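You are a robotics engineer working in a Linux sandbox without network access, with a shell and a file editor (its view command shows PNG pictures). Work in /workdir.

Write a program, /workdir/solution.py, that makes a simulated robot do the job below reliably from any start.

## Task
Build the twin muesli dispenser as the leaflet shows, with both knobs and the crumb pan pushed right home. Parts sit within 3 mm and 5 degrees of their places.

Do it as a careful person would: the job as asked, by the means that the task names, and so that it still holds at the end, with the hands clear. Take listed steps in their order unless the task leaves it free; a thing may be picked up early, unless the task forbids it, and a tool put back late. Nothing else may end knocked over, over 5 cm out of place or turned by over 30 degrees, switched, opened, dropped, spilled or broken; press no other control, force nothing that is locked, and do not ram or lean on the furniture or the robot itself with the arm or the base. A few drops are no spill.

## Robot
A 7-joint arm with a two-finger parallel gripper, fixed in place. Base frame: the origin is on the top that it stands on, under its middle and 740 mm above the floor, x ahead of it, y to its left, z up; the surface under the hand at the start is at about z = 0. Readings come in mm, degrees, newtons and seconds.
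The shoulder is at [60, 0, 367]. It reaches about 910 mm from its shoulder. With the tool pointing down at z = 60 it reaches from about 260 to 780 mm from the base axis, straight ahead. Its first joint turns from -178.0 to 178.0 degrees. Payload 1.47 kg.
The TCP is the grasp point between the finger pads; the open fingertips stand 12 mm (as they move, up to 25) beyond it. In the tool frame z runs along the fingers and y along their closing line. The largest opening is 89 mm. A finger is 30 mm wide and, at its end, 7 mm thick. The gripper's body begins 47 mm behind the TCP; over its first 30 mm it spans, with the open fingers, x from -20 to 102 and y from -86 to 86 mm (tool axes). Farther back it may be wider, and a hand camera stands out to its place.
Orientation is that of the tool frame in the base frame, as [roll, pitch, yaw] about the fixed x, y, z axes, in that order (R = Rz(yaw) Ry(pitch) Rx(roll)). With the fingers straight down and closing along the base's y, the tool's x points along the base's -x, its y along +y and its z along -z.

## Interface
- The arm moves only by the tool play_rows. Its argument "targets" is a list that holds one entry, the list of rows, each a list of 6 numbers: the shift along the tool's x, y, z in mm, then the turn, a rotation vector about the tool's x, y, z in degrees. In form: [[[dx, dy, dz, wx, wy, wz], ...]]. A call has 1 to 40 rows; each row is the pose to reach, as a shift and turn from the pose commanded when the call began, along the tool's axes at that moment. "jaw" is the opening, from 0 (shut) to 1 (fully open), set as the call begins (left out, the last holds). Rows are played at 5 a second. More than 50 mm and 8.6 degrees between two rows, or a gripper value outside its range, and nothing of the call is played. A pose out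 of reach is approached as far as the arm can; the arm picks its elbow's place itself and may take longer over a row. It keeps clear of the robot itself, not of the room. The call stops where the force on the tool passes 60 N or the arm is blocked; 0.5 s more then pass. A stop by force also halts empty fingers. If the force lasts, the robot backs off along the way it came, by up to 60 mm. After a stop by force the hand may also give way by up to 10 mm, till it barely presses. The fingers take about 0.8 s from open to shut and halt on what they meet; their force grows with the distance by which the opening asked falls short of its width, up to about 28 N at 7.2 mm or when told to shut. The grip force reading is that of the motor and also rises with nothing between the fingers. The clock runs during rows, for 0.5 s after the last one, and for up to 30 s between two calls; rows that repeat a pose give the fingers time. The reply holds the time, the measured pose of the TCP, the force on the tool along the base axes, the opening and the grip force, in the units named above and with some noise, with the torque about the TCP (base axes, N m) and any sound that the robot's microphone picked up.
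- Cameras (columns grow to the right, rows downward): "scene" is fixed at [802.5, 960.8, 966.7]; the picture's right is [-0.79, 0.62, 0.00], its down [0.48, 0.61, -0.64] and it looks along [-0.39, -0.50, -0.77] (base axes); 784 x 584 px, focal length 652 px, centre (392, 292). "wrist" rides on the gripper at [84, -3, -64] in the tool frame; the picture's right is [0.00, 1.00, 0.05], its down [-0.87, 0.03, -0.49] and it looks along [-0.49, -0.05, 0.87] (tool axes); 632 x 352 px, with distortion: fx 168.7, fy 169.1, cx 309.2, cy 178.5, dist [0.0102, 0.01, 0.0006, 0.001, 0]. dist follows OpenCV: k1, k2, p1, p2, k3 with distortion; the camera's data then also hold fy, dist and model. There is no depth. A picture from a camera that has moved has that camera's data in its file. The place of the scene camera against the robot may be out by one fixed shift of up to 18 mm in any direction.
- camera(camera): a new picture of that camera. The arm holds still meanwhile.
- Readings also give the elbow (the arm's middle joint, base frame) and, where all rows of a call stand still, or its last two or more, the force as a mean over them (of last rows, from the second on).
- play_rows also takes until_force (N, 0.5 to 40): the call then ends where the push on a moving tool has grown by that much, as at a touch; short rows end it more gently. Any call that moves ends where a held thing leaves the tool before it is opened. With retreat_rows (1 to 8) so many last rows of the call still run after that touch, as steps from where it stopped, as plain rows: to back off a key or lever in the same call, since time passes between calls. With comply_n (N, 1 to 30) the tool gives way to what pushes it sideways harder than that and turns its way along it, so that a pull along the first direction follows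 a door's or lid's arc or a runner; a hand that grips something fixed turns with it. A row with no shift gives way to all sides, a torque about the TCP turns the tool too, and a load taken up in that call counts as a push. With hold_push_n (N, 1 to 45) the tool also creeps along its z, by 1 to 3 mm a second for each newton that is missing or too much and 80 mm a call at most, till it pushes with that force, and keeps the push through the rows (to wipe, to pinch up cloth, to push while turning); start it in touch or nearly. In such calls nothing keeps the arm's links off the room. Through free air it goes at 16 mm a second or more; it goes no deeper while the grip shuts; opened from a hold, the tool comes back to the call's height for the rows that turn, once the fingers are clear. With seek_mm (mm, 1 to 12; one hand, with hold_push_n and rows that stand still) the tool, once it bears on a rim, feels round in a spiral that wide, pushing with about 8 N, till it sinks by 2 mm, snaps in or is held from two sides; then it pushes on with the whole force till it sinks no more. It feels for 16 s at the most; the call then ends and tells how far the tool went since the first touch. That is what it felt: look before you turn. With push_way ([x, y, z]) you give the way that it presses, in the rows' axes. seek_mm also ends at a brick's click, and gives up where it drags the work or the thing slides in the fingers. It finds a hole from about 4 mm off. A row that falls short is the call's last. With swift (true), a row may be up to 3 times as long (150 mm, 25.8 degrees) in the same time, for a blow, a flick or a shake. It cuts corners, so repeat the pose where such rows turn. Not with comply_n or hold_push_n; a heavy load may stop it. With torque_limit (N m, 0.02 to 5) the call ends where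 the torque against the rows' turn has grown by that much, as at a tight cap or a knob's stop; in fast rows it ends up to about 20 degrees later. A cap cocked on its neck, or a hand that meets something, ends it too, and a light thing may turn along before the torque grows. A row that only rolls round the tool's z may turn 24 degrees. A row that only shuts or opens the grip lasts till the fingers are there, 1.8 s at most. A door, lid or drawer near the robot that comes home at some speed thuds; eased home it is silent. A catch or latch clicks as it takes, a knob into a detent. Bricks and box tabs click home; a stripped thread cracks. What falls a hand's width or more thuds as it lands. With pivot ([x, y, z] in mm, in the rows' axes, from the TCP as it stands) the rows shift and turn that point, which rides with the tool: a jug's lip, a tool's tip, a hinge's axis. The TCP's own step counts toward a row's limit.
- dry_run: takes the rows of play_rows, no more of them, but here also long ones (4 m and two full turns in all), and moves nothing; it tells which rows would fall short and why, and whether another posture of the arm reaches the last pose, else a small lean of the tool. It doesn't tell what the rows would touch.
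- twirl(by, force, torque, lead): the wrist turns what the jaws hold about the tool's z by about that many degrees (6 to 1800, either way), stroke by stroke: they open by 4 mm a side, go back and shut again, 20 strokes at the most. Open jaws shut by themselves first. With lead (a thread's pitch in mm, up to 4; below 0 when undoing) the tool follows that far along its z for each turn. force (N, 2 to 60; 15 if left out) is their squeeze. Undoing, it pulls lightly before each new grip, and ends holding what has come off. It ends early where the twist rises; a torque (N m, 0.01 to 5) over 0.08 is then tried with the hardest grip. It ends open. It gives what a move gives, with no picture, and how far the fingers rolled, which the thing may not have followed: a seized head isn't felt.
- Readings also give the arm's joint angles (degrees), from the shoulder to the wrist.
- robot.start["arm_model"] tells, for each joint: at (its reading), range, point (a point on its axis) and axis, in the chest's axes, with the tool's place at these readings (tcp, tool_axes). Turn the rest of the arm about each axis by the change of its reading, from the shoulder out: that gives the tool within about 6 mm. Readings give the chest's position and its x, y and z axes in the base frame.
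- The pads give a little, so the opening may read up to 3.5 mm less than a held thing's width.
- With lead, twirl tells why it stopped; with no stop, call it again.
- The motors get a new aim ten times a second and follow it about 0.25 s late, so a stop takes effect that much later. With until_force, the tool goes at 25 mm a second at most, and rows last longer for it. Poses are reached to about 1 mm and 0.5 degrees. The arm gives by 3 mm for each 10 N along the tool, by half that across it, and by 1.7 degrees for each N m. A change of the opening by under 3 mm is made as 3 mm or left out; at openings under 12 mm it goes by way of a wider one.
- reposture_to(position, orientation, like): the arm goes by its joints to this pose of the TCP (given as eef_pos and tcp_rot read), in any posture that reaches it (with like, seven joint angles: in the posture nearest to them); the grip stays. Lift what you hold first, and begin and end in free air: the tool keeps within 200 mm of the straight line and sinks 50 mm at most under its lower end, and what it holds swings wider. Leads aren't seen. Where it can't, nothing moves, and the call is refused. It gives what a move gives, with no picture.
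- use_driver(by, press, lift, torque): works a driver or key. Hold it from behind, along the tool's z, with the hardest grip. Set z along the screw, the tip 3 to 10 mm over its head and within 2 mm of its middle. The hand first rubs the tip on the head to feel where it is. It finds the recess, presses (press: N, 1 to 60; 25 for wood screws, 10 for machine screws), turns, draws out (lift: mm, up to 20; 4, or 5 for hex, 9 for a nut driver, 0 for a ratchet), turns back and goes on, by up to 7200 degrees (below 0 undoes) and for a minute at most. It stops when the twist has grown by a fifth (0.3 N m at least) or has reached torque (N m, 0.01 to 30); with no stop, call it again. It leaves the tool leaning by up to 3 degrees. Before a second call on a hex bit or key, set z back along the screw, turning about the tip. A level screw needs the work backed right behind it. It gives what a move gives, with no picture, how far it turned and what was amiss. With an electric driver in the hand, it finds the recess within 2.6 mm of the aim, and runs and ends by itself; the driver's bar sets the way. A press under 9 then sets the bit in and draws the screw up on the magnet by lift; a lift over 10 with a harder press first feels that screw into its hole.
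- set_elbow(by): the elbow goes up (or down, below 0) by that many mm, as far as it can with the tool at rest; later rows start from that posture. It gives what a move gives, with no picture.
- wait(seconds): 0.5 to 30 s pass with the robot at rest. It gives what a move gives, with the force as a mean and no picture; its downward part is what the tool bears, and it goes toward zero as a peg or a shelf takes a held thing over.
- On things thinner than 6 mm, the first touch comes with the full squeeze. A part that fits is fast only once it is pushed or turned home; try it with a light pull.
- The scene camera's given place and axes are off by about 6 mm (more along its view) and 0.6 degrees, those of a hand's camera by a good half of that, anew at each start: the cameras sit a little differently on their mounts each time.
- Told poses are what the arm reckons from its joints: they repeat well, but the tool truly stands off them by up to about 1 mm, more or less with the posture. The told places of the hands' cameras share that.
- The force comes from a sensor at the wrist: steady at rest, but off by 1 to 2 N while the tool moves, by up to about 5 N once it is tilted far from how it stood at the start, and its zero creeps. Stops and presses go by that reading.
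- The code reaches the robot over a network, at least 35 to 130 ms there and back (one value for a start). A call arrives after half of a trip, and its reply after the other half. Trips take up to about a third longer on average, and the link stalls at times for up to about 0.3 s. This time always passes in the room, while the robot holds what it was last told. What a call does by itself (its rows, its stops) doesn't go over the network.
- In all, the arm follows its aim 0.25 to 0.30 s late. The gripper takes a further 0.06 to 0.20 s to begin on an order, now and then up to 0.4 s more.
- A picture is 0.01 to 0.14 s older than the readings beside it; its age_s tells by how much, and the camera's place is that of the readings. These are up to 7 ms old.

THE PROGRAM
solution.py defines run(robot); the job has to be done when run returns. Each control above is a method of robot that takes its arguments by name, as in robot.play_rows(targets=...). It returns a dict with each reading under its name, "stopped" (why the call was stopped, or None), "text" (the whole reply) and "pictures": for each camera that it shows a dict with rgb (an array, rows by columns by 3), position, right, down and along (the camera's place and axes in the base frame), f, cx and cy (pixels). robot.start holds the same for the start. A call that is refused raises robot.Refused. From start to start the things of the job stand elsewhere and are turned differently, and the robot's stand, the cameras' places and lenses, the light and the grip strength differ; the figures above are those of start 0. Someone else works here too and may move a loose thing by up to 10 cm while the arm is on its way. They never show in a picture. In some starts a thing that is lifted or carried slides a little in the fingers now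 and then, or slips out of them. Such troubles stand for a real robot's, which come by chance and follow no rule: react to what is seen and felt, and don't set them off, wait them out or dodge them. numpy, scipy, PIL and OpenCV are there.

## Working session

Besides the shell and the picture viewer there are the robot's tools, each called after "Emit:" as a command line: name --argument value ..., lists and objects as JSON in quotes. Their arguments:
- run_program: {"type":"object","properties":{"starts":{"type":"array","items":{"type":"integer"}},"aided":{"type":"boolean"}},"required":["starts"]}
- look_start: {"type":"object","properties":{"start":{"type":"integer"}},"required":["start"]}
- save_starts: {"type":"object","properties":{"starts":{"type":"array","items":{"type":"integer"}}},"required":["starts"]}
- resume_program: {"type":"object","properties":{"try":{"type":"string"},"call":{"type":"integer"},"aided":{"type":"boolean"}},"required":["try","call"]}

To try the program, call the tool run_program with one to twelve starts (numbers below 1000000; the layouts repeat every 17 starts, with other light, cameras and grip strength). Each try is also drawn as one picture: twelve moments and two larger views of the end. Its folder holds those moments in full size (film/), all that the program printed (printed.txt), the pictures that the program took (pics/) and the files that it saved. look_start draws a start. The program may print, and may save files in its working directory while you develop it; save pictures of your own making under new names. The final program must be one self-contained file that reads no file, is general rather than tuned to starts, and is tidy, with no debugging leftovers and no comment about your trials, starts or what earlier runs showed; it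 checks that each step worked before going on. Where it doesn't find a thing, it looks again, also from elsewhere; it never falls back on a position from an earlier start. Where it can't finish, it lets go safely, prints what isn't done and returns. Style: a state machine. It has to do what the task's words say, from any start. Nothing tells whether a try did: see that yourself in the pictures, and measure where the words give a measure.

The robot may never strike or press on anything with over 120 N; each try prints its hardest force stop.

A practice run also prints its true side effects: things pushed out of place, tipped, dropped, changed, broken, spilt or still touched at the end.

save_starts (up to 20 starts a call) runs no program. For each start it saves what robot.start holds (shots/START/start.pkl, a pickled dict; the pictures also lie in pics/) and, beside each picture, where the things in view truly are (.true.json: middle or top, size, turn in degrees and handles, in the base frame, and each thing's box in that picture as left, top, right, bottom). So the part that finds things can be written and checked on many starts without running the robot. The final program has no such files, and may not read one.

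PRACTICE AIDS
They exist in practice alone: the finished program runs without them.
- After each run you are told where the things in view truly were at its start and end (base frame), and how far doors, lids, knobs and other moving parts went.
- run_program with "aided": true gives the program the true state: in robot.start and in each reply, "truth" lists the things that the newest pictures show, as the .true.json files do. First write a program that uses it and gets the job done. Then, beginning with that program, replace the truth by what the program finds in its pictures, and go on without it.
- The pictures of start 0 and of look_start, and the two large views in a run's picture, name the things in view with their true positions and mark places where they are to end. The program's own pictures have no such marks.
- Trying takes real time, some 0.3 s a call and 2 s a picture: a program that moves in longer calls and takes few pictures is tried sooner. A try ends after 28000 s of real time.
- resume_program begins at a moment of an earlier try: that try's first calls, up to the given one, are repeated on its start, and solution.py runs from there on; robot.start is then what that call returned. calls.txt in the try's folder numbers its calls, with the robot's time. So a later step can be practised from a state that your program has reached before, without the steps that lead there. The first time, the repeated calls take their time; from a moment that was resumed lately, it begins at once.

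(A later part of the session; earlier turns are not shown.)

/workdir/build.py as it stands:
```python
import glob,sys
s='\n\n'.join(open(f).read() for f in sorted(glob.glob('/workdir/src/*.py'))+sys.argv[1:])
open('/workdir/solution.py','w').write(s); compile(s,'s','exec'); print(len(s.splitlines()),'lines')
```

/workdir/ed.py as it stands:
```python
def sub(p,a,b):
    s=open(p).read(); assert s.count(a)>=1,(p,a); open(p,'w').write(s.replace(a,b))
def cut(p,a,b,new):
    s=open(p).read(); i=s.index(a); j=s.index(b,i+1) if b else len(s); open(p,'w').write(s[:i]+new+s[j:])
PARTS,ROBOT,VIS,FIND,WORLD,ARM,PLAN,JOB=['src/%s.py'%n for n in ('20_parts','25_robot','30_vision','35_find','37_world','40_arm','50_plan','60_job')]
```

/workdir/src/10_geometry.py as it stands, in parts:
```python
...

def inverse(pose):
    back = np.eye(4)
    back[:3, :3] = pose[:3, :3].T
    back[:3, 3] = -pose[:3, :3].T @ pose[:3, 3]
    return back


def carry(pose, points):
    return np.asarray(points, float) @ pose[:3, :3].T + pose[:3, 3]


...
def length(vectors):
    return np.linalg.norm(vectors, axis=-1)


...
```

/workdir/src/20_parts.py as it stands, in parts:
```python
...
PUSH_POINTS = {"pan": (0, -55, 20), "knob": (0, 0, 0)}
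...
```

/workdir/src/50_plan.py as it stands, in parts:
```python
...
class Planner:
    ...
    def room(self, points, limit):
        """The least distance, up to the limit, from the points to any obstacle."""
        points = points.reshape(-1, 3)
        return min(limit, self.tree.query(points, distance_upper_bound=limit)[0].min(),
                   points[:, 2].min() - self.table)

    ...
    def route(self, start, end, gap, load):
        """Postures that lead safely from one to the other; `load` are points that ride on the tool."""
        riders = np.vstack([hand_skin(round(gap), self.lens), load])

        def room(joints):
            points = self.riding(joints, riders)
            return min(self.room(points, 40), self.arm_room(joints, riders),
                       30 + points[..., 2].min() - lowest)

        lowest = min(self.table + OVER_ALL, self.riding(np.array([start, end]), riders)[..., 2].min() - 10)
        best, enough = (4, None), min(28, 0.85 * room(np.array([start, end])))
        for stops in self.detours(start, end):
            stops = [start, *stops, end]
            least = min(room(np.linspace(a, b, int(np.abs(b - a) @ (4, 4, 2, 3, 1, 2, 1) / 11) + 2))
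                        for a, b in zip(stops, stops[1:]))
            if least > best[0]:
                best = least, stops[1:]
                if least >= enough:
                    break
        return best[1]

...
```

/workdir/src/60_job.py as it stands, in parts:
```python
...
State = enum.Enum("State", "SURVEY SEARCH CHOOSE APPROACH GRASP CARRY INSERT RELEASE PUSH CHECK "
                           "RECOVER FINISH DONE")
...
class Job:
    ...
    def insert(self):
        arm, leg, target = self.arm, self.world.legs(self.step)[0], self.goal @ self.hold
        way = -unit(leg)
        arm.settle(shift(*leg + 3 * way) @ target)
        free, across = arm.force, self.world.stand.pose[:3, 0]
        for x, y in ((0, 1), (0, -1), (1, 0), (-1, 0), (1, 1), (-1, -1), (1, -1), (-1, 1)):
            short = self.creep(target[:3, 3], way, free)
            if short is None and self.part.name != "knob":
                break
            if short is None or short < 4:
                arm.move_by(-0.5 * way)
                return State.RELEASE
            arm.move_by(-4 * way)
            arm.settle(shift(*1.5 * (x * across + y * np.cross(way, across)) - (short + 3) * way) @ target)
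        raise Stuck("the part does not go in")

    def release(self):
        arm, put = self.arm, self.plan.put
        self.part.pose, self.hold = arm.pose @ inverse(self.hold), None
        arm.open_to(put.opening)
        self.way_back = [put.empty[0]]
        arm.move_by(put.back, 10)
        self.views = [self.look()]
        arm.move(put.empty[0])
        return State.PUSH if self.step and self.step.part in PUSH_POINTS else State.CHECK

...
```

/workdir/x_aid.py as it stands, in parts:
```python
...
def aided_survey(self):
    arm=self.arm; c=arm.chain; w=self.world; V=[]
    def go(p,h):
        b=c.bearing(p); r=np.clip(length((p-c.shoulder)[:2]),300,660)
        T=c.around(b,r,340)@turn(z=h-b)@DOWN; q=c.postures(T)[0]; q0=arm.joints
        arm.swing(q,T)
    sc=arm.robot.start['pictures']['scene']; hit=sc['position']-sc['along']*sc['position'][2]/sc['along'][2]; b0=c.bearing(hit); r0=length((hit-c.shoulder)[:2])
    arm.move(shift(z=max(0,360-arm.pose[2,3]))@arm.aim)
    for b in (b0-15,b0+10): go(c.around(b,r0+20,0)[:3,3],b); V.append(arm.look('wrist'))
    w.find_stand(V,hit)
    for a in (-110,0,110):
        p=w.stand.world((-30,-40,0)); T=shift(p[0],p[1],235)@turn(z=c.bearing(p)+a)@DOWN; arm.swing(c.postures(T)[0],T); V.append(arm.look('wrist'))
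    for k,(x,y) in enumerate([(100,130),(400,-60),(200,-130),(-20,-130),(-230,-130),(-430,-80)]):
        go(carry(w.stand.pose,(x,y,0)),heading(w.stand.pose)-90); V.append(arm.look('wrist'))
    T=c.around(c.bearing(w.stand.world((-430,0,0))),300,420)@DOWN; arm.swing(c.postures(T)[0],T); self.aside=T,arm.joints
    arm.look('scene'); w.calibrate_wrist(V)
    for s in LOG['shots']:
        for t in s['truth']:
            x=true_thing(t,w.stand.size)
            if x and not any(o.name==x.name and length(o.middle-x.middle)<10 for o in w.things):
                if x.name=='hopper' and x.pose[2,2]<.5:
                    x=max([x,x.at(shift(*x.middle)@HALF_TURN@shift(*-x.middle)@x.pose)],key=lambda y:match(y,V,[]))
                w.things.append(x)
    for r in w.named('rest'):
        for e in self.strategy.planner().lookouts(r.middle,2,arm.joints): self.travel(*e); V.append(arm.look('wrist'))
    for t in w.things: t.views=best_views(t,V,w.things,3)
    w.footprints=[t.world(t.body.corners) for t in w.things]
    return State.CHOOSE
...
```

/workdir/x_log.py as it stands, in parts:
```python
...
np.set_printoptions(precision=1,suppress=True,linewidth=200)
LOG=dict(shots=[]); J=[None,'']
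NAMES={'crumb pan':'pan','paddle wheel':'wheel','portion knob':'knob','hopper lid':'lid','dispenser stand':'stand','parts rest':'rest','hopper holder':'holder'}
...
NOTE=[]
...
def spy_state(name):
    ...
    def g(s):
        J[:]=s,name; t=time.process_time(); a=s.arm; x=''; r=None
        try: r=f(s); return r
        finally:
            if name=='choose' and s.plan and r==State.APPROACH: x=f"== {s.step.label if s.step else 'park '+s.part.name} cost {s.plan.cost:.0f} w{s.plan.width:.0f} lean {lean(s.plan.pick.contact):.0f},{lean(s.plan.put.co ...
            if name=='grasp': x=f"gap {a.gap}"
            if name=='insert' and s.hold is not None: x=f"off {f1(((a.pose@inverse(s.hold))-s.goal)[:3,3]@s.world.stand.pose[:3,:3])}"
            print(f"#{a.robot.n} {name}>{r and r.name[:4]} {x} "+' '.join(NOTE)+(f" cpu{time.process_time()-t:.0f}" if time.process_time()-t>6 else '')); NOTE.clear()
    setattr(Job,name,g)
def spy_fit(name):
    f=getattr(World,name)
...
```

```bash
cd /workdir && python3 - <<'E'
from ed import *
G='src/10_geometry.py'
cut(G,'def inverse(pose)','def carry(','''def inverse(pose):
    return np.linalg.inv(pose)


''')
sub(PLAN,'''        best, enough = (4, None), min(28, 0.85 * room(np.array([start, end])))
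''','''        at_ends = room(np.array([start, end]))
        best, enough = (min(4, at_ends - 3), None), min(28, at_ends - 3)
''')
sub(JOB,"if short is None or short < 4:\n","if short is None or short < np.clip(0.3 * length(leg), 5, 8):\n                self.home = short is not None and short < 1.5\n")
sub(JOB,"return State.PUSH if self.step and self.step.part in PUSH_POINTS else State.CHECK","return State.PUSH if self.step and self.step.part in PUSH_POINTS and (self.step.short or not self.home) else State.CHECK")
sub('x_aid.py','300,420)','380,420)')
sub('x_log.py',"LOG=dict(shots=[])","""_print=print; _log=open('log.txt','w',buffering=1)
def print(*a):
    _print(*a,file=_log)
    if str(a[0])[:1] not in '# ': _print(*a)
LOG=dict(shots=[])""")
sub('x_log.py',"; NOTE.clear()\n","; NOTE.clear()\n            if name in('check','recover','survey'): LOG['start']=a.robot.start; pickle.dump(LOG,open('log.pkl','wb'))\n")
E
python3 build.py x_aid.py x_log.py
```

```text
1860 lines
```

Emit:
run_program --starts '[0,5,7,3]' --aided true

```text
start 0: the program ran to its end; ended at 580 s after 420 calls; force stops 1, the hardest at 60 N; side effects: none; picture: runs/020_start0/film.png
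truly, at the start (base frame, mm): crumb pan middle [487.0, 317.0, 18.0], turned 94.0 degrees; muesli tag middle [508.0, 535.0, 29.0], turned -99.0 degrees; chute middle [187.0, 66.0, 48.0], turned 81.0 degrees; paddle wheel middle [311.0, 96.0, 20.0], turned 88.0 degrees; portion knob middle [404.0, -4.0, 22.0], turned -13.0 degrees; hopper middle [279.0, -138.0, 76.0], turned 178.0 degrees; hopper lid middle [491.0, 124.0, 16.0], turned -84.0 degrees; granola tag middle [454.0, -48.0, 29.0], turned 166.0 degrees; chute middle [151.0, 374.0, 48.0], turned -112.0 degrees; paddle wheel middle [370.0, 565.0, 20.0], turned 113.0 degrees; portion knob middle [471.0, 473.0, 22.0], turned 86.0 degrees; hopper middle [363.0, 784.0, 76.0], turned 178.0 degrees; hopper lid middle [526.0, 645.0, 16.0], turned 0.0 degrees; dispenser stand middle [300.0, 313.0, 70.0], turned 84.0 degrees
truly, at the end (base frame, mm): crumb pan middle [296.0, 314.0, 28.0], turned 84.0 degrees; muesli tag middle [311.0, 181.0, 151.0], turned 84.0 degrees; chute middle [298.0, 385.0, 151.0], turned 84.0 degrees; paddle wheel middle [311.0, 96.0, 20.0], turned 88.0 degrees; portion knob middle [404.0, -4.0, 22.0], turned -13.0 degrees; hopper middle [279.0, -138.0, 76.0], turned 178.0 degrees; hopper lid middle [491.0, 124.0, 16.0], turned -84.0 degrees; granola tag middle [339.0, 442.0, 151.0], turned 84.0 degrees; chute middle [283.0, 246.0, 151.0], turned 84.0 degrees; paddle wheel middle [283.0, 246.0, 158.0], turned 84.0 degrees; portion knob middle [470.0, 473.0, 22.0], turned 86.0 degrees; hopper middle [363.0, 784.0, 76.0], turned 178.0 degrees; hopper lid middle [501.0, 310.0, 16.0], turned 0.0 degrees; hopper holder middle [291.0, -22.0, 11.0], turned 82.0 degrees; parts rest middle [442.0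, -15.0, 11.0], turned -13.0 degrees; dispenser stand middle [301.0, 314.0, 70.0], turned 84.0 degrees
APPROACH: stopped in row 5: the force on the tool changed by as much as was asked; the commanded pose now lies on the row's line, as far along as the tool got
APPROACH: stopped in row 5: the force on the tool changed by as much as was asked; the commanded pose now lies on the row's line, as far along as the tool got
APPROACH: stopped in row 5: the force on the tool changed by as much as was asked; the commanded pose now lies on the row's line, as far along as the tool got
APPROACH: stopped in row 5: the force on the tool changed by as much as was asked; the commanded pose now lies on the row's line, as far along as the tool got
APPROACH: stopped in row 5: the force on the tool changed by as much as was asked; the commanded pose now lies on the row's line, as far along as the tool got
APPROACH: stopped in row 5: the force on the tool changed by as much as was asked; the commanded pose now lies on the row's line, as far along as the tool got
APPROACH: stopped in row 8: the force on the tool passed its limit at 60 N (the readings are from after the stop); the commanded pose is now the measured one

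start 5: the program ran to its end; ended at 610 s after 435 calls; force stops 0; side effects: none; picture: runs/020_start5/film.png
truly, at the start (base frame, mm): crumb pan middle [417.0, -303.0, 17.0], turned 35.0 degrees; muesli tag middle [281.0, -413.0, 28.0], turned 39.0 degrees; chute middle [42.0, -213.0, 46.0], turned -15.0 degrees; paddle wheel middle [114.0, -275.0, 19.0], turned 71.0 degrees; portion knob middle [231.0, -445.0, 21.0], turned 30.0 degrees; hopper middle [-38.0, -331.0, 82.0], turned -154.0 degrees; hopper lid middle [28.0, -509.0, 16.0], turned -13.0 degrees; granola tag middle [650.0, -171.0, 28.0], turned -126.0 degrees; chute middle [313.0, 5.0, 46.0], turned -119.0 degrees; paddle wheel middle [537.0, -108.0, 19.0], turned 42.0 degrees; portion knob middle [602.0, -209.0, 21.0], turned 45.0 degrees; hopper middle [527.0, 93.0, 74.0], turned -67.0 degrees; hopper lid middle [807.0, -18.0, 16.0], turned 38.0 degrees; leaflet middle [466.0, 299.0, 139.0], turned 34.0 degrees; dispenser stand middle [318.0, -154.0, 68.0], turned 34.0 degrees; hopper holder middle [613.0, 12.0, 11.0], turned 64.0 degrees
truly, at the end (base frame, mm): crumb pan middle [315.0, -150.0, 27.0], turned 34.0 degrees; muesli tag middle [224.0, -244.0, 146.0], turned 34.0 degrees; chute middle [257.0, -183.0, 147.0], turned 34.0 degrees; paddle wheel middle [368.0, -107.0, 153.0], turned -146.0 degrees; portion knob middle [377.0, -121.0, 153.0], turned 34.0 degrees; hopper middle [-38.0, -331.0, 82.0], turned -154.0 degrees; hopper lid middle [28.0, -509.0, 16.0], turned -13.0 degrees; granola tag middle [437.0, -103.0, 146.0], turned 34.0 degrees; chute middle [369.0, -109.0, 147.0], turned -146.0 degrees; paddle wheel middle [258.0, -183.0, 153.0],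 turned 34.0 degrees; portion knob middle [602.0, -209.0, 21.0], turned 45.0 degrees; hopper middle [527.0, 93.0, 74.0], turned -67.0 degrees; hopper lid middle [807.0, -18.0, 16.0], turned 38.0 degrees; parts rest middle [631.0, -184.0, 11.0], turned 45.0 degrees; hopper holder middle [613.0, 12.0, 11.0], turned 64.0 degrees
APPROACH: the knob is not where it was
APPROACH: the knob is not where it was
APPROACH: the knob is not where it was
APPROACH: the knob is not where it was
APPROACH: the knob is not where it was
APPROACH: the knob is not where it was
APPROACH: the knob is not where it was

start 7: the program ran to its end; ended at 747 s after 583 calls; force stops 0; side effects: none; picture: runs/020_start7/film.png
truly, at the start (base frame, mm): crumb pan middle [528.0, 56.0, 14.0], turned 76.0 degrees; muesli tag middle [549.0, 300.0, 24.0], turned 71.0 degrees; chute middle [208.0, -152.0, 42.0], turned 18.0 degrees; paddle wheel middle [338.0, -112.0, 17.0], turned 73.0 degrees; portion knob middle [410.0, -160.0, 18.0], turned 75.0 degrees; hopper middle [153.0, -251.0, 77.0], turned 81.0 degrees; hopper lid middle [344.0, -367.0, 13.0], turned -115.0 degrees; granola tag middle [458.0, -115.0, 24.0], turned 68.0 degrees; chute middle [297.0, 310.0, 42.0], turned -150.0 degrees; paddle wheel middle [404.0, 323.0, 17.0], turned 86.0 degrees; portion knob middle [515.0, 256.0, 18.0], turned 69.0 degrees; hopper middle [386.0, 561.0, 69.0], turned 70.0 degrees; hopper lid middle [549.0, 484.0, 13.0], turned 169.0 degrees; dispenser stand middle [332.0, 92.0, 63.0], turned 75.0 degrees; parts rest middle [544.0, 284.0, 8.0], turned 64.0 degrees
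truly, at the end (base frame, mm): crumb pan middle [327.0, 92.0, 24.0], turned 75.0 degrees; muesli tag middle [321.0, -33.0, 139.0], turned 75.0 degrees; chute middle [305.0, 31.0, 139.0], turned 75.0 degrees; paddle wheel middle [304.0, 32.0, 146.0], turned -105.0 degrees; portion knob middle [319.0, 28.0, 145.0], turned 75.0 degrees; hopper middle [306.0, 31.0, 242.0], turned 75.0 degrees; hopper lid middle [339.0, 156.0, 323.0], turned 75.0 degrees; granola tag middle [385.0, 205.0, 139.0], turned 75.0 degrees; chute middle [339.0, 156.0, 139.0], turned 75.0 degrees; paddle wheel middle [337.0, 156.0, 146.0], turned 75.0 degrees; portion knob middle [353.0, 152.0, 145.0], turned 75.0 degrees; hopper middle [339.0, 156.0, 242.0], turned 75.0 degrees; hopper lid middle [307.0, 31.0, 323.0], turned 76.0 degrees; dispenser stand middle [332.0, 92.0, 63.0], turned 75.0 degrees

start 3: the program ran to its end; ended at 924 s after 700 calls; force stops 0; side effects: none; picture: runs/020_start3/film.png
truly, at the start (base frame, mm): crumb pan middle [421.0, 220.0, 8.0], turned -73.0 degrees; muesli tag middle [401.0, 503.0, 19.0], turned -81.0 degrees; chute middle [201.0, -33.0, 37.0], turned 56.0 degrees; paddle wheel middle [324.0, -42.0, 11.0], turned 99.0 degrees; portion knob middle [528.0, -169.0, 12.0], turned -156.0 degrees; hopper middle [321.0, -186.0, 74.0], turned 132.0 degrees; hopper lid middle [498.0, 23.0, 7.0], turned -52.0 degrees; granola tag middle [470.0, -191.0, 19.0], turned 38.0 degrees; chute middle [71.0, 462.0, 37.0], turned -64.0 degrees; paddle wheel middle [367.0, 370.0, 11.0], turned 98.0 degrees; portion knob middle [409.0, 447.0, 12.0], turned 109.0 degrees; hopper middle [86.0, 658.0, 65.0], turned -44.0 degrees; hopper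 lid middle [319.0, 661.0, 7.0], turned 156.0 degrees; dispenser stand middle [252.0, 207.0, 59.0], turned 102.0 degrees
truly, at the end (base frame, mm): crumb pan middle [236.0, 202.0, 18.0], turned 101.0 degrees; muesli tag middle [289.0, 86.0, 144.0], turned -79.0 degrees; chute middle [218.0, 268.0, 138.0], turned 101.0 degrees; paddle wheel middle [243.0, 135.0, 145.0], turned 101.0 degrees; portion knob middle [232.0, 270.0, 145.0], turned 101.0 degrees; hopper middle [244.0, 135.0, 246.0], turned 100.0 degrees; hopper lid middle [219.0, 269.0, 330.0], turned 102.0 degrees; granola tag middle [239.0, 335.0, 138.0], turned 102.0 degrees; chute middle [244.0, 135.0, 138.0], turned -79.0 degrees; paddle wheel middle [216.0, 267.0, 145.0], turned 101.0 degrees; portion knob middle [258.0, 138.0, 145.0], turned 101.0 degrees; hopper middle [218.0, 268.0, 246.0], turned 102.0 degrees; hopper lid middle [244.0, 136.0, 330.0], turned 100.0 degrees; dispenser stand middle [241.0, 204.0, 59.0], turned 101.0 degrees
```

```bash
cd /workdir && wc -l src/*.py x_*.py && cat src/00_head.py src/10_geometry.py src/20_parts.py
```

```text
   19 src/00_head.py
  185 src/10_geometry.py
  186 src/20_parts.py
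  136 src/25_robot.py
  191 src/30_vision.py
  127 src/35_find.py
  197 src/37_world.py
   93 src/40_arm.py
  348 src/50_plan.py
  236 src/60_job.py
   53 x_aid.py
   67 x_log.py
   22 x_survey.py
   14 x_t.py
 1874 total
"""Builds the twin muesli dispenser.

The parts are found by fitting edge models to the pictures of both cameras.
Grasps and paths are planned against those models, every part is fed into its
seat by feel, and each step is checked before the next.  The job itself is the
state machine `Job` at the end of this file.

Units: mm, degrees, newtons.  Poses are 4x4 matrices in the base frame.
"""
import copy
import enum
import functools
import itertools
from collections import Counter, namedtuple

import cv2
import numpy as np
from scipy.spatial import ConvexHull, cKDTree
from scipy.spatial.transform import Rotation
# --------------------------------------------------------------------------
# Poses and solids
# --------------------------------------------------------------------------

def shift(x=0.0, y=0.0, z=0.0):
    pose = np.eye(4)
    pose[:3, 3] = x, y, z
    return pose


def turn(x=0.0, y=0.0, z=0.0):
    """The turn by a rotation vector."""
    pose = np.eye(4)
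    pose[:3, :3] = cv2.Rodrigues(np.radians([x, y, z]).astype(float))[0]
    return pose


def placed(position, axes):
    """The pose with this origin and these x, y and z axes."""
    pose = shift(*position)
    pose[:3, :3] = Rotation.from_matrix(np.transpose(axes)).as_matrix()
    return pose


def inverse(pose):
    return np.linalg.inv(pose)


def carry(pose, points):
    return np.asarray(points, float) @ pose[:3, :3].T + pose[:3, 3]


def turn_vector(pose):
    return Rotation.from_matrix(pose[:3, :3]).as_rotvec(degrees=True)


def heading(pose):
    return np.degrees(np.arctan2(pose[1, 0], pose[0, 0]))


def wrap(angle):
    return (angle + 180.0) % 360.0 - 180.0


def length(vectors):
    return np.linalg.norm(vectors, axis=-1)


def unit(vectors):
    return vectors / np.maximum(length(vectors), 1e-9)[..., None]


def apart(a, b):
    """Distance and angle between two poses."""
    cosine = (np.sum(a[:3, :3] * b[:3, :3]) - 1) / 2
    return length(a[:3, 3] - b[:3, 3]), np.degrees(np.arccos(np.clip(cosine, -1, 1)))


def between(a, b, step, degrees=8.0):
    """Evenly spaced poses after a, up to b."""
    distance, angle = apart(a, b)
    count = int(max(1, np.ceil(distance / step - 1e-6), np.ceil(angle / degrees)))
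    vector = turn_vector(inverse(a) @ b)
    return [shift(*(b[:3, 3] - a[:3, 3]) * k / count) @ a @ turn(*vector * k / count)
            for k in range(1, count + 1)]


def box(x0, x1, y0, y1, z0, z1):
    return np.array(list(itertools.product((x0, x1), (y0, y1), (z0, z1))), float)


def oblong(half_x, half_y, z, corner=0.0):
    """The corners of a level rectangle, rounded if `corner` gives a radius."""
    angles = np.radians(np.linspace(0, 90, 6) if corner else [0])
    return np.array([(sx * (half_x - corner + corner * np.cos(a)),
                      sy * (half_y - corner + corner * np.sin(a)), z)
                     for sx in (-1, 1) for sy in (-1, 1) for a in angles])


def circle(radius, z, sides=32):
    angles = np.arange(sides) * 2 * np.pi / sides
    return np.column_stack([radius * np.cos(angles), radius * np.sin(angles), np.full(sides, z)])


def loft(*rings):
    return np.vstack(rings)


def walls(low, high, thickness):
    """The four walls of a tube between two rectangles, each (half x, half y, z)."""
    solids = []
    for axis, side in itertools.product((0, 1), (-1, 1)):
        rings = loft(*[oblong(x - inset, y - inset, z)
                       for x, y, z in (low, high) for inset in (0, thickness)])
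        solids.append(rings[rings[:, axis] * side > 0])
    return solids


class Body:
    """A union of convex solids, each given by its corners."""

    def __init__(self, solids):
        self.solids = [np.asarray(solid, float) for solid in solids]
        self.hulls = [ConvexHull(solid) for solid in self.solids]
        faces = [hull.equations[np.unique(hull.equations.round(3), axis=0, return_index=True)[1]]
                 for hull in self.hulls]
        self.planes = np.vstack(faces)
        self.first_plane = np.cumsum([0] + [len(f) for f in faces[:-1]])
        self.corners = np.vstack(self.solids)
        self.wrapping = np.unique(ConvexHull(self.corners).equations.round(3), axis=0)
        self.middle = (self.corners.min(0) + self.corners.max(0)) / 2
        self.radius = length(self.corners - self.middle).max()

    def distance(self, points):
        """A lower bound of each point's distance from the body; below zero inside."""
        heights = points @ self.planes[:, :3].T + self.planes[:, 3]
        return np.maximum.reduceat(heights, self.first_plane, axis=-1).min(-1)

    def hides(self, points, eye):
        """Which of the points the body hides from the eye."""
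        start = points @ self.planes[:, :3].T + self.planes[:, 3] + 0.08
        slope = (eye - points) @ self.planes[:, :3].T
        slope[np.abs(slope) < 1e-9] = 1e-9
        crossing = -start / slope
        enters = np.maximum.reduceat(np.where(slope < 0, crossing, 0), self.first_plane, axis=1)
        leaves = np.minimum.reduceat(np.where(slope > 0, crossing, 1), self.first_plane, axis=1)
        return (enters < leaves).any(1)

    def edges(self):
        """Each edge as (index of one corner, of the other, both faces' normals)."""
        offset = 0
        for hull in self.hulls:
            normals = hull.equations[:, :3]
            for face, neighbours in enumerate(hull.neighbors):
                for k, other in enumerate(neighbours):
                    if other > face and normals[face] @ normals[other] < 0.9999:
                        a, b = np.delete(hull.simplices[face], k) + offset
                        yield a, b, normals[face], normals[other]
            offset += len(hull.points)

    def skin(self, spacing):
        """Points that cover the body's surface."""
        points = []
        for hull in self.hulls:
            for triangle in hull.points[hull.simplices]:
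                n = int(np.ceil(length(triangle - np.roll(triangle, 1, 0)).max() / spacing * 1.5))
                i, j = np.triu_indices(n + 1)
                points.append(np.column_stack([i, j - i, n - j]) / n @ triangle)
        rims = [np.linspace(self.corners[a], self.corners[b],
                            int(length(self.corners[a] - self.corners[b]) / spacing * 1.5) + 2)
                for a, b, _, _ in self.edges()]
        points = np.vstack([self.corners] + rims + points)
        return points[np.unique((points / spacing).round(), axis=0, return_index=True)[1]]


class Outline:
    """Points along the edges of a body, to be matched with edges in pictures."""

    def __init__(self, body, spacing):
        rows = []
        for a, b, one, other in body.edges():
            span = length(body.corners[a] - body.corners[b])
            count = int(min(round(span / spacing + 0.2), 12 + span / spacing / 4))
            rows += [(a, b, (k + 0.5) / count, *one, *other, span / count) for k in range(count)]
        rows = np.array(rows)
        a, b = body.corners[rows[:, 0].astype(int)], body.corners[rows[:, 1].astype(int)]
        points, ways = a + (b - a) * rows[:, 2:3], unit(b - a)
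        one, other = rows[:, 3:6], rows[:, 6:9]

        # Edges inside the union, or where two solids join flush, do not show.
        angles = (np.arange(24) + 0.5) * np.pi / 12
        around = (np.cos(angles)[:, None, None] * one
                  + np.sin(angles)[:, None, None] * np.cross(ways, one))
        filled = (body.distance(points + 0.2 * around) < 0).sum(0)
        sharp = np.sum(one * other, 1) < np.cos(np.radians(25))
        shows = np.where(sharp, (filled != 12) & (filled < 24), filled <= 12)
        keep = np.flatnonzero(shows)
        keep = keep[np.sort(np.unique(points[keep].round(1), axis=0, return_index=True)[1])]
        self.points, self.ways, self.sharp = points[keep], ways[keep], sharp[keep]
        self.one, self.other, self.spans = one[keep], other[keep], rows[keep, 9]

    def showing(self, eye):
        """Which points lie on a sharp edge or on the silhouette of a round face."""
        sight = eye - self.points
        return self.sharp | (np.sum(sight * self.one, 1) * np.sum(sight * self.other, 1) < 0)
# --------------------------------------------------------------------------
# The things on the table, at nominal size
# --------------------------------------------------------------------------

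# A way to hold a part.  `frame` is the place between the pads (y: the closing
# line, z: along the fingers), about whose y the tool may lean.  `bites` are
# the lengths by which the fingertips may pass that place, the best first.
Grip = namedtuple("Grip", "frame width bites cost")

SAME, HALF_TURN, DOWN = np.eye(4), turn(z=180), turn(x=180)


class Shape:
    """One kind of thing.

    `twins` are the turns that leave it looking the same, `rests` the ways in
    which it can lie (the usual one first), and `hue` names its colour.
    """

    def __init__(self, solids, spacing, twins=(SAME,), rests=(SAME,), grips=(), hue=None, clear=False):
        self.body = Body(solids)
        self.twins, self.grips, self.hue, self.clear = twins, grips, hue, clear
        self.rests = [shift(z=-carry(rest, self.body.corners)[:, 2].min())
                      @ shift(*-carry(rest, self.body.middle)[:2]) @ rest for rest in rests]
        self.outline = Outline(self.body, spacing)
        self.skin = self.body.skin(max(4.0, 1.4 * spacing))


def stand_shape():
    solids = [box(-160, 160, -85, 85, 0, 8.5), box(-160, 160, 60, 70.5, 8.5, 111.6),
              box(-160, 160, -36, -8, 111.6, 125), box(-160, 160, 26, 70.5, 111.6, 125),
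              box(-48, 48, -8, 26, 111.6, 125)]
    for side in (-1, 1):
        solids += [box(side * 88, side * 160, -8, 26, 111.6, 125),
                   box(side * 106.7, side * 112.7, -85, 58, 8.5, 16.5)]
        solids += [wall + (side * 128.2, -25, 0)
                   for wall in walls((28.7, 5.6, 125), (28.7, 5.6, 137), 3)]
    return Shape(solids, 4)


def pan_shape():
    rim = loft(*[oblong(105 - inset, 55 - inset, z, 8 - inset)
                 for inset, z in ((0, 0), (0, 15), (3, 15), (5, 5), (5, 0))])
    solids = [loft(oblong(105, 55, 0, 8), oblong(105, 55, 5, 8)), box(-25, 25, -55, -51, 2, 36)]
    x, y = rim[:, 0], rim[:, 1]
    for side in (-1, 1):
        solids += [rim[(x * side > 98) & (abs(y) < 47.1)], rim[(y * side > 48) & (abs(x) < 97.1)]]
        solids += [rim[(x * side > 0) & (y * end > 0)] for end in (-1, 1)]
    return Shape(solids, 3, grips=[Grip(shift(0, -53, 27) @ DOWN, 4, (10, 4), 0)])


def tag_shape(hue):
    solids = [loft(oblong(24, 1.2, 0), oblong(25, 2, 2), oblong(25, 2, 45))]
    grips = [Grip(shift(x, 0, 38) @ DOWN, 4, (15, 8, 3), abs(x)) for x in (0, -12, 12, -24, 24)]
    grips += [Grip(shift(z=35) @ turn(z=90) @ DOWN, 50, (10,), 30)]
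    grips += [Grip(shift(0, y, 38) @ turn(z=90) @ DOWN, 50, (3, 2, 1), 40) for y in (-11, 11)]
    return Shape(solids, 1.5, (SAME, HALF_TURN), (SAME, turn(x=90)), grips, hue)


def chute_shape():
    solids = [loft(oblong(17.4, 14.4, 0), oblong(19.4, 16.4, 3), oblong(19.4, 16.4, 24)),
              box(-28, 28, -23, 23, 24, 27)]
    for side in (-1, 1):
        solids += [box(side * 25, side * 28, -23, 23, 24, 94), box(-28, 28, side * 20, side * 23, 24, 45.5)]
        solids += [box(end * 8.6, end * 28, side * 20, side * 23, 45.5, 94) for end in (-1, 1)]
    grips = [Grip(shift(z=76) @ turn(z=90) @ DOWN, 56, (16, 6, -4), 0), Grip(shift(z=76) @ DOWN, 46, (16, 6, -4), 3)]
    grips += [Grip(shift(26.5, 0, 86) @ turn(z=90) @ DOWN, 3, (10, 4), 20),
              Grip(shift(0, 21.5, 86) @ DOWN, 3, (10, 4), 20)]
    return Shape(solids, 2, (SAME, HALF_TURN), (SAME, turn(x=90), turn(y=90), DOWN), grips, "red")


def wheel_shape():
    """Its axle lies along y."""
    solids = [carry(turn(x=90), loft(circle(8, -28), circle(8, 28)))]
    solids += [carry(turn(y=angle), box(-22.5, 22.5, -18.5, 18.5, -1.5, 1.5)) for angle in (0, 60, 120)]
    twins = [turn(y=angle) @ end for angle in range(0, 360, 60) for end in (SAME, HALF_TURN)]
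    grips = [Grip(DOWN, 56, (11, 8), 0), Grip(turn(x=90), 40.5, (11, 5), 20),
             Grip(turn(y=30) @ shift(z=18) @ turn(z=90) @ DOWN, 3, (6, 3), 25)]
    return Shape(solids, 2, twins, (SAME, turn(x=90)), grips, "blue")


def knob_shape():
    """Its shaft points along y, from the outer face of its head."""
    shaft = carry(turn(z=30), loft(circle(4.6, 24, 6), circle(4.6, 67, 6), circle(2.7, 72, 6)))
    solids = [loft(circle(9, 0), circle(9, 0.8)), loft(circle(15.5, 0.8), circle(15.5, 24)), shaft]
    grips = [Grip(shift(y=y) @ turn(y=roll) @ turn(z=90) @ DOWN, 31.5, (9, 5), cost + abs(roll) / 10)
             for roll in (0, -15, 15, 30) for y, cost in ((3, 0), (12, 10))]
    return Shape([carry(turn(x=-90), solid) for solid in solids], 1.5,
                 [turn(y=angle) for angle in range(0, 360, 60)], (SAME, turn(x=90)), grips)


def hopper_shape():
    solids = [loft(oblong(22.4, 17.4, 0), oblong(24.4, 19.4, 3), oblong(24.4, 19.4, 14)),
              box(-28, 28, -23, 23, 14, 17), loft(oblong(24.5, 19.6, 17), oblong(55, 42.5, 48.5))]
    solids += walls((55, 42.5, 48.5), (55, 42.5, 149), 3)
    grips = [Grip(shift(x, 41, 134) @ DOWN, 3, (15, 6), abs(x) / 3) for x in (0, -20, 20)]
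    grips += [Grip(shift(53.5, y, 134) @ turn(z=90) @ DOWN, 3, (15, 6), 4 + abs(y) / 3) for y in (0, -12, 12)]
    grips += [Grip(shift(z=-4) @ turn(z=angle), width, (14, 6), 20) for angle, width in ((0, 38.8), (90, 48.8))]
    return Shape(solids, 2.5, (SAME, HALF_TURN), (SAME, turn(x=90), turn(y=90)), grips, clear=True)


def lid_shape():
    solids = [loft(oblong(49.3, 36.8, 0), oblong(51.3, 38.8, 2), oblong(51.3, 38.8, 8)),
              box(-57, 57, -44.5, 44.5, 8, 11),
              loft(circle(6, 11), circle(6, 22)), loft(circle(11, 22), circle(11, 33))]
    grips = [Grip(shift(z=27.5) @ turn(z=angle) @ DOWN, 22, (11, 5), 0) for angle in range(0, 180, 15)]
    return Shape(solids, 2, (SAME, HALF_TURN), grips=grips)


def rest_shape():
    solids = [box(-56.5, 56.5, -40, 40, 0, 6), box(-53.2, -25.2, 19.2, 28.4, 6, 17),
              box(-53.2, -44.2, 19.2, 28.4, 17, 23), box(-34.2, -25.2, 19.2, 28.4, 17, 23)]
    solids += [wall + (25.7, -20.3, 0) for wall in walls((28.6, 5.6, 6), (28.6, 5.6, 18), 3)]
    return Shape(solids, 3, hue="wood")


def holder_shape():
    solids = [box(-50, 50, -40, 40, 0, 5.5)] + walls((35.5, 30.8, 5.5), (35.5, 30.8, 23), 10.3)
    return Shape(solids, 3, (SAME, HALF_TURN), (SAME, DOWN), hue="wood")


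SHAPES = {
    "stand": stand_shape(), "pan": pan_shape(),
    "muesli tag": tag_shape("green"), "granola tag": tag_shape("orange"),
    "chute": chute_shape(), "wheel": wheel_shape(), "knob": knob_shape(),
    "hopper": hopper_shape(), "lid": lid_shape(), "rest": rest_shape(), "holder": holder_shape(),
    "leaflet": Shape([loft(oblong(221.5, 101.5, 0), oblong(221.5, 1.5, 280))], 8, (SAME, HALF_TURN)),
}

# The leaflet's steps.  Each part has its `seat` on the stand (x: to the right as
# seen from the front, y: to the back) and goes `into` another.  Where the hand has
# no room at the seat, it sets the part down `short` of it, to the front.  The
# `legs` lead from there out into the open; the part comes in along them.
Step = namedtuple("Step", "label part seat into legs short", defaults=[0])
SIDES = (("left", -68), ("right", 68))
STEPS = [
    Step("crumb pan", "pan", shift(0, 5, 8.5), "stand", [(0, 0, 16), (0, -60, 0)], 55),
    Step("muesli tag", "muesli tag", shift(-128.2, -25, 125), "stand", [(0, 0, 20)]),
    Step("granola tag", "granola tag", shift(128.2, -25, 125), "stand", [(0, 0, 20)]),
    *[Step(f"{side} chute", "chute", shift(x, 9, 101), "stand", [(0, 0, 32)]) for side, x in SIDES],
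    *[Step(f"{side} wheel", "wheel", shift(x, 9, 154.5), f"{side} chute", [(0, 0, 70)]) for side, x in SIDES],
    *[Step(f"{side} knob", "knob", shift(x, -43, 154.5), f"{side} wheel", [(0, -56, 0)]) for side, x in SIDES],
    *[Step(f"{side} hopper", "hopper", shift(x, 9, 181), f"{side} chute", [(0, 0, 24)]) for side, x in SIDES],
    *[Step(f"{side} lid", "lid", shift(x, 9, 322), f"{side} hopper", [(0, 0, 18)]) for side, x in SIDES],
]
# The parts that are pushed home, and the point on each that takes the push.
PUSH_POINTS = {"pan": (0, -55, 20), "knob": (0, 0, 0)}


class Thing:
    """A shape at a place and a size."""

    def __init__(self, name, pose, size=1.0, body=None):
        self.name, self.pose, self.size = name, pose, size
        self.shape = SHAPES.get(name)
        self.body = body or self.shape.body
        self.views = []  # the best pictures of it at this place

    def at(self, pose):
        return Thing(self.name, pose, self.size, self.body)

    def world(self, points):
        return carry(self.pose, np.asarray(points, float) * self.size)

    def local(self, points):
        return carry(inverse(self.pose), points) / self.size

    def frame(self, nominal):
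        """Where a pose that is given on the nominal shape lies."""
        return self.pose @ shift(*nominal[:3, 3] * (self.size - 1)) @ nominal

    @property
    def middle(self):
        return self.world(self.body.middle)

    @property
    def foot(self):
        return self.world(self.body.corners)[:, 2].min()

    def hides(self, points, eye):
        """Which of the points it hides from the eye."""
        rays, middle = unit(points - eye), self.middle - eye
        near = length(middle - (rays @ middle)[:, None] * rays) < self.body.radius * self.size
        if near.any():
            near[near] = self.body.hides(self.local(points[near]), self.local(eye))
        return near
```

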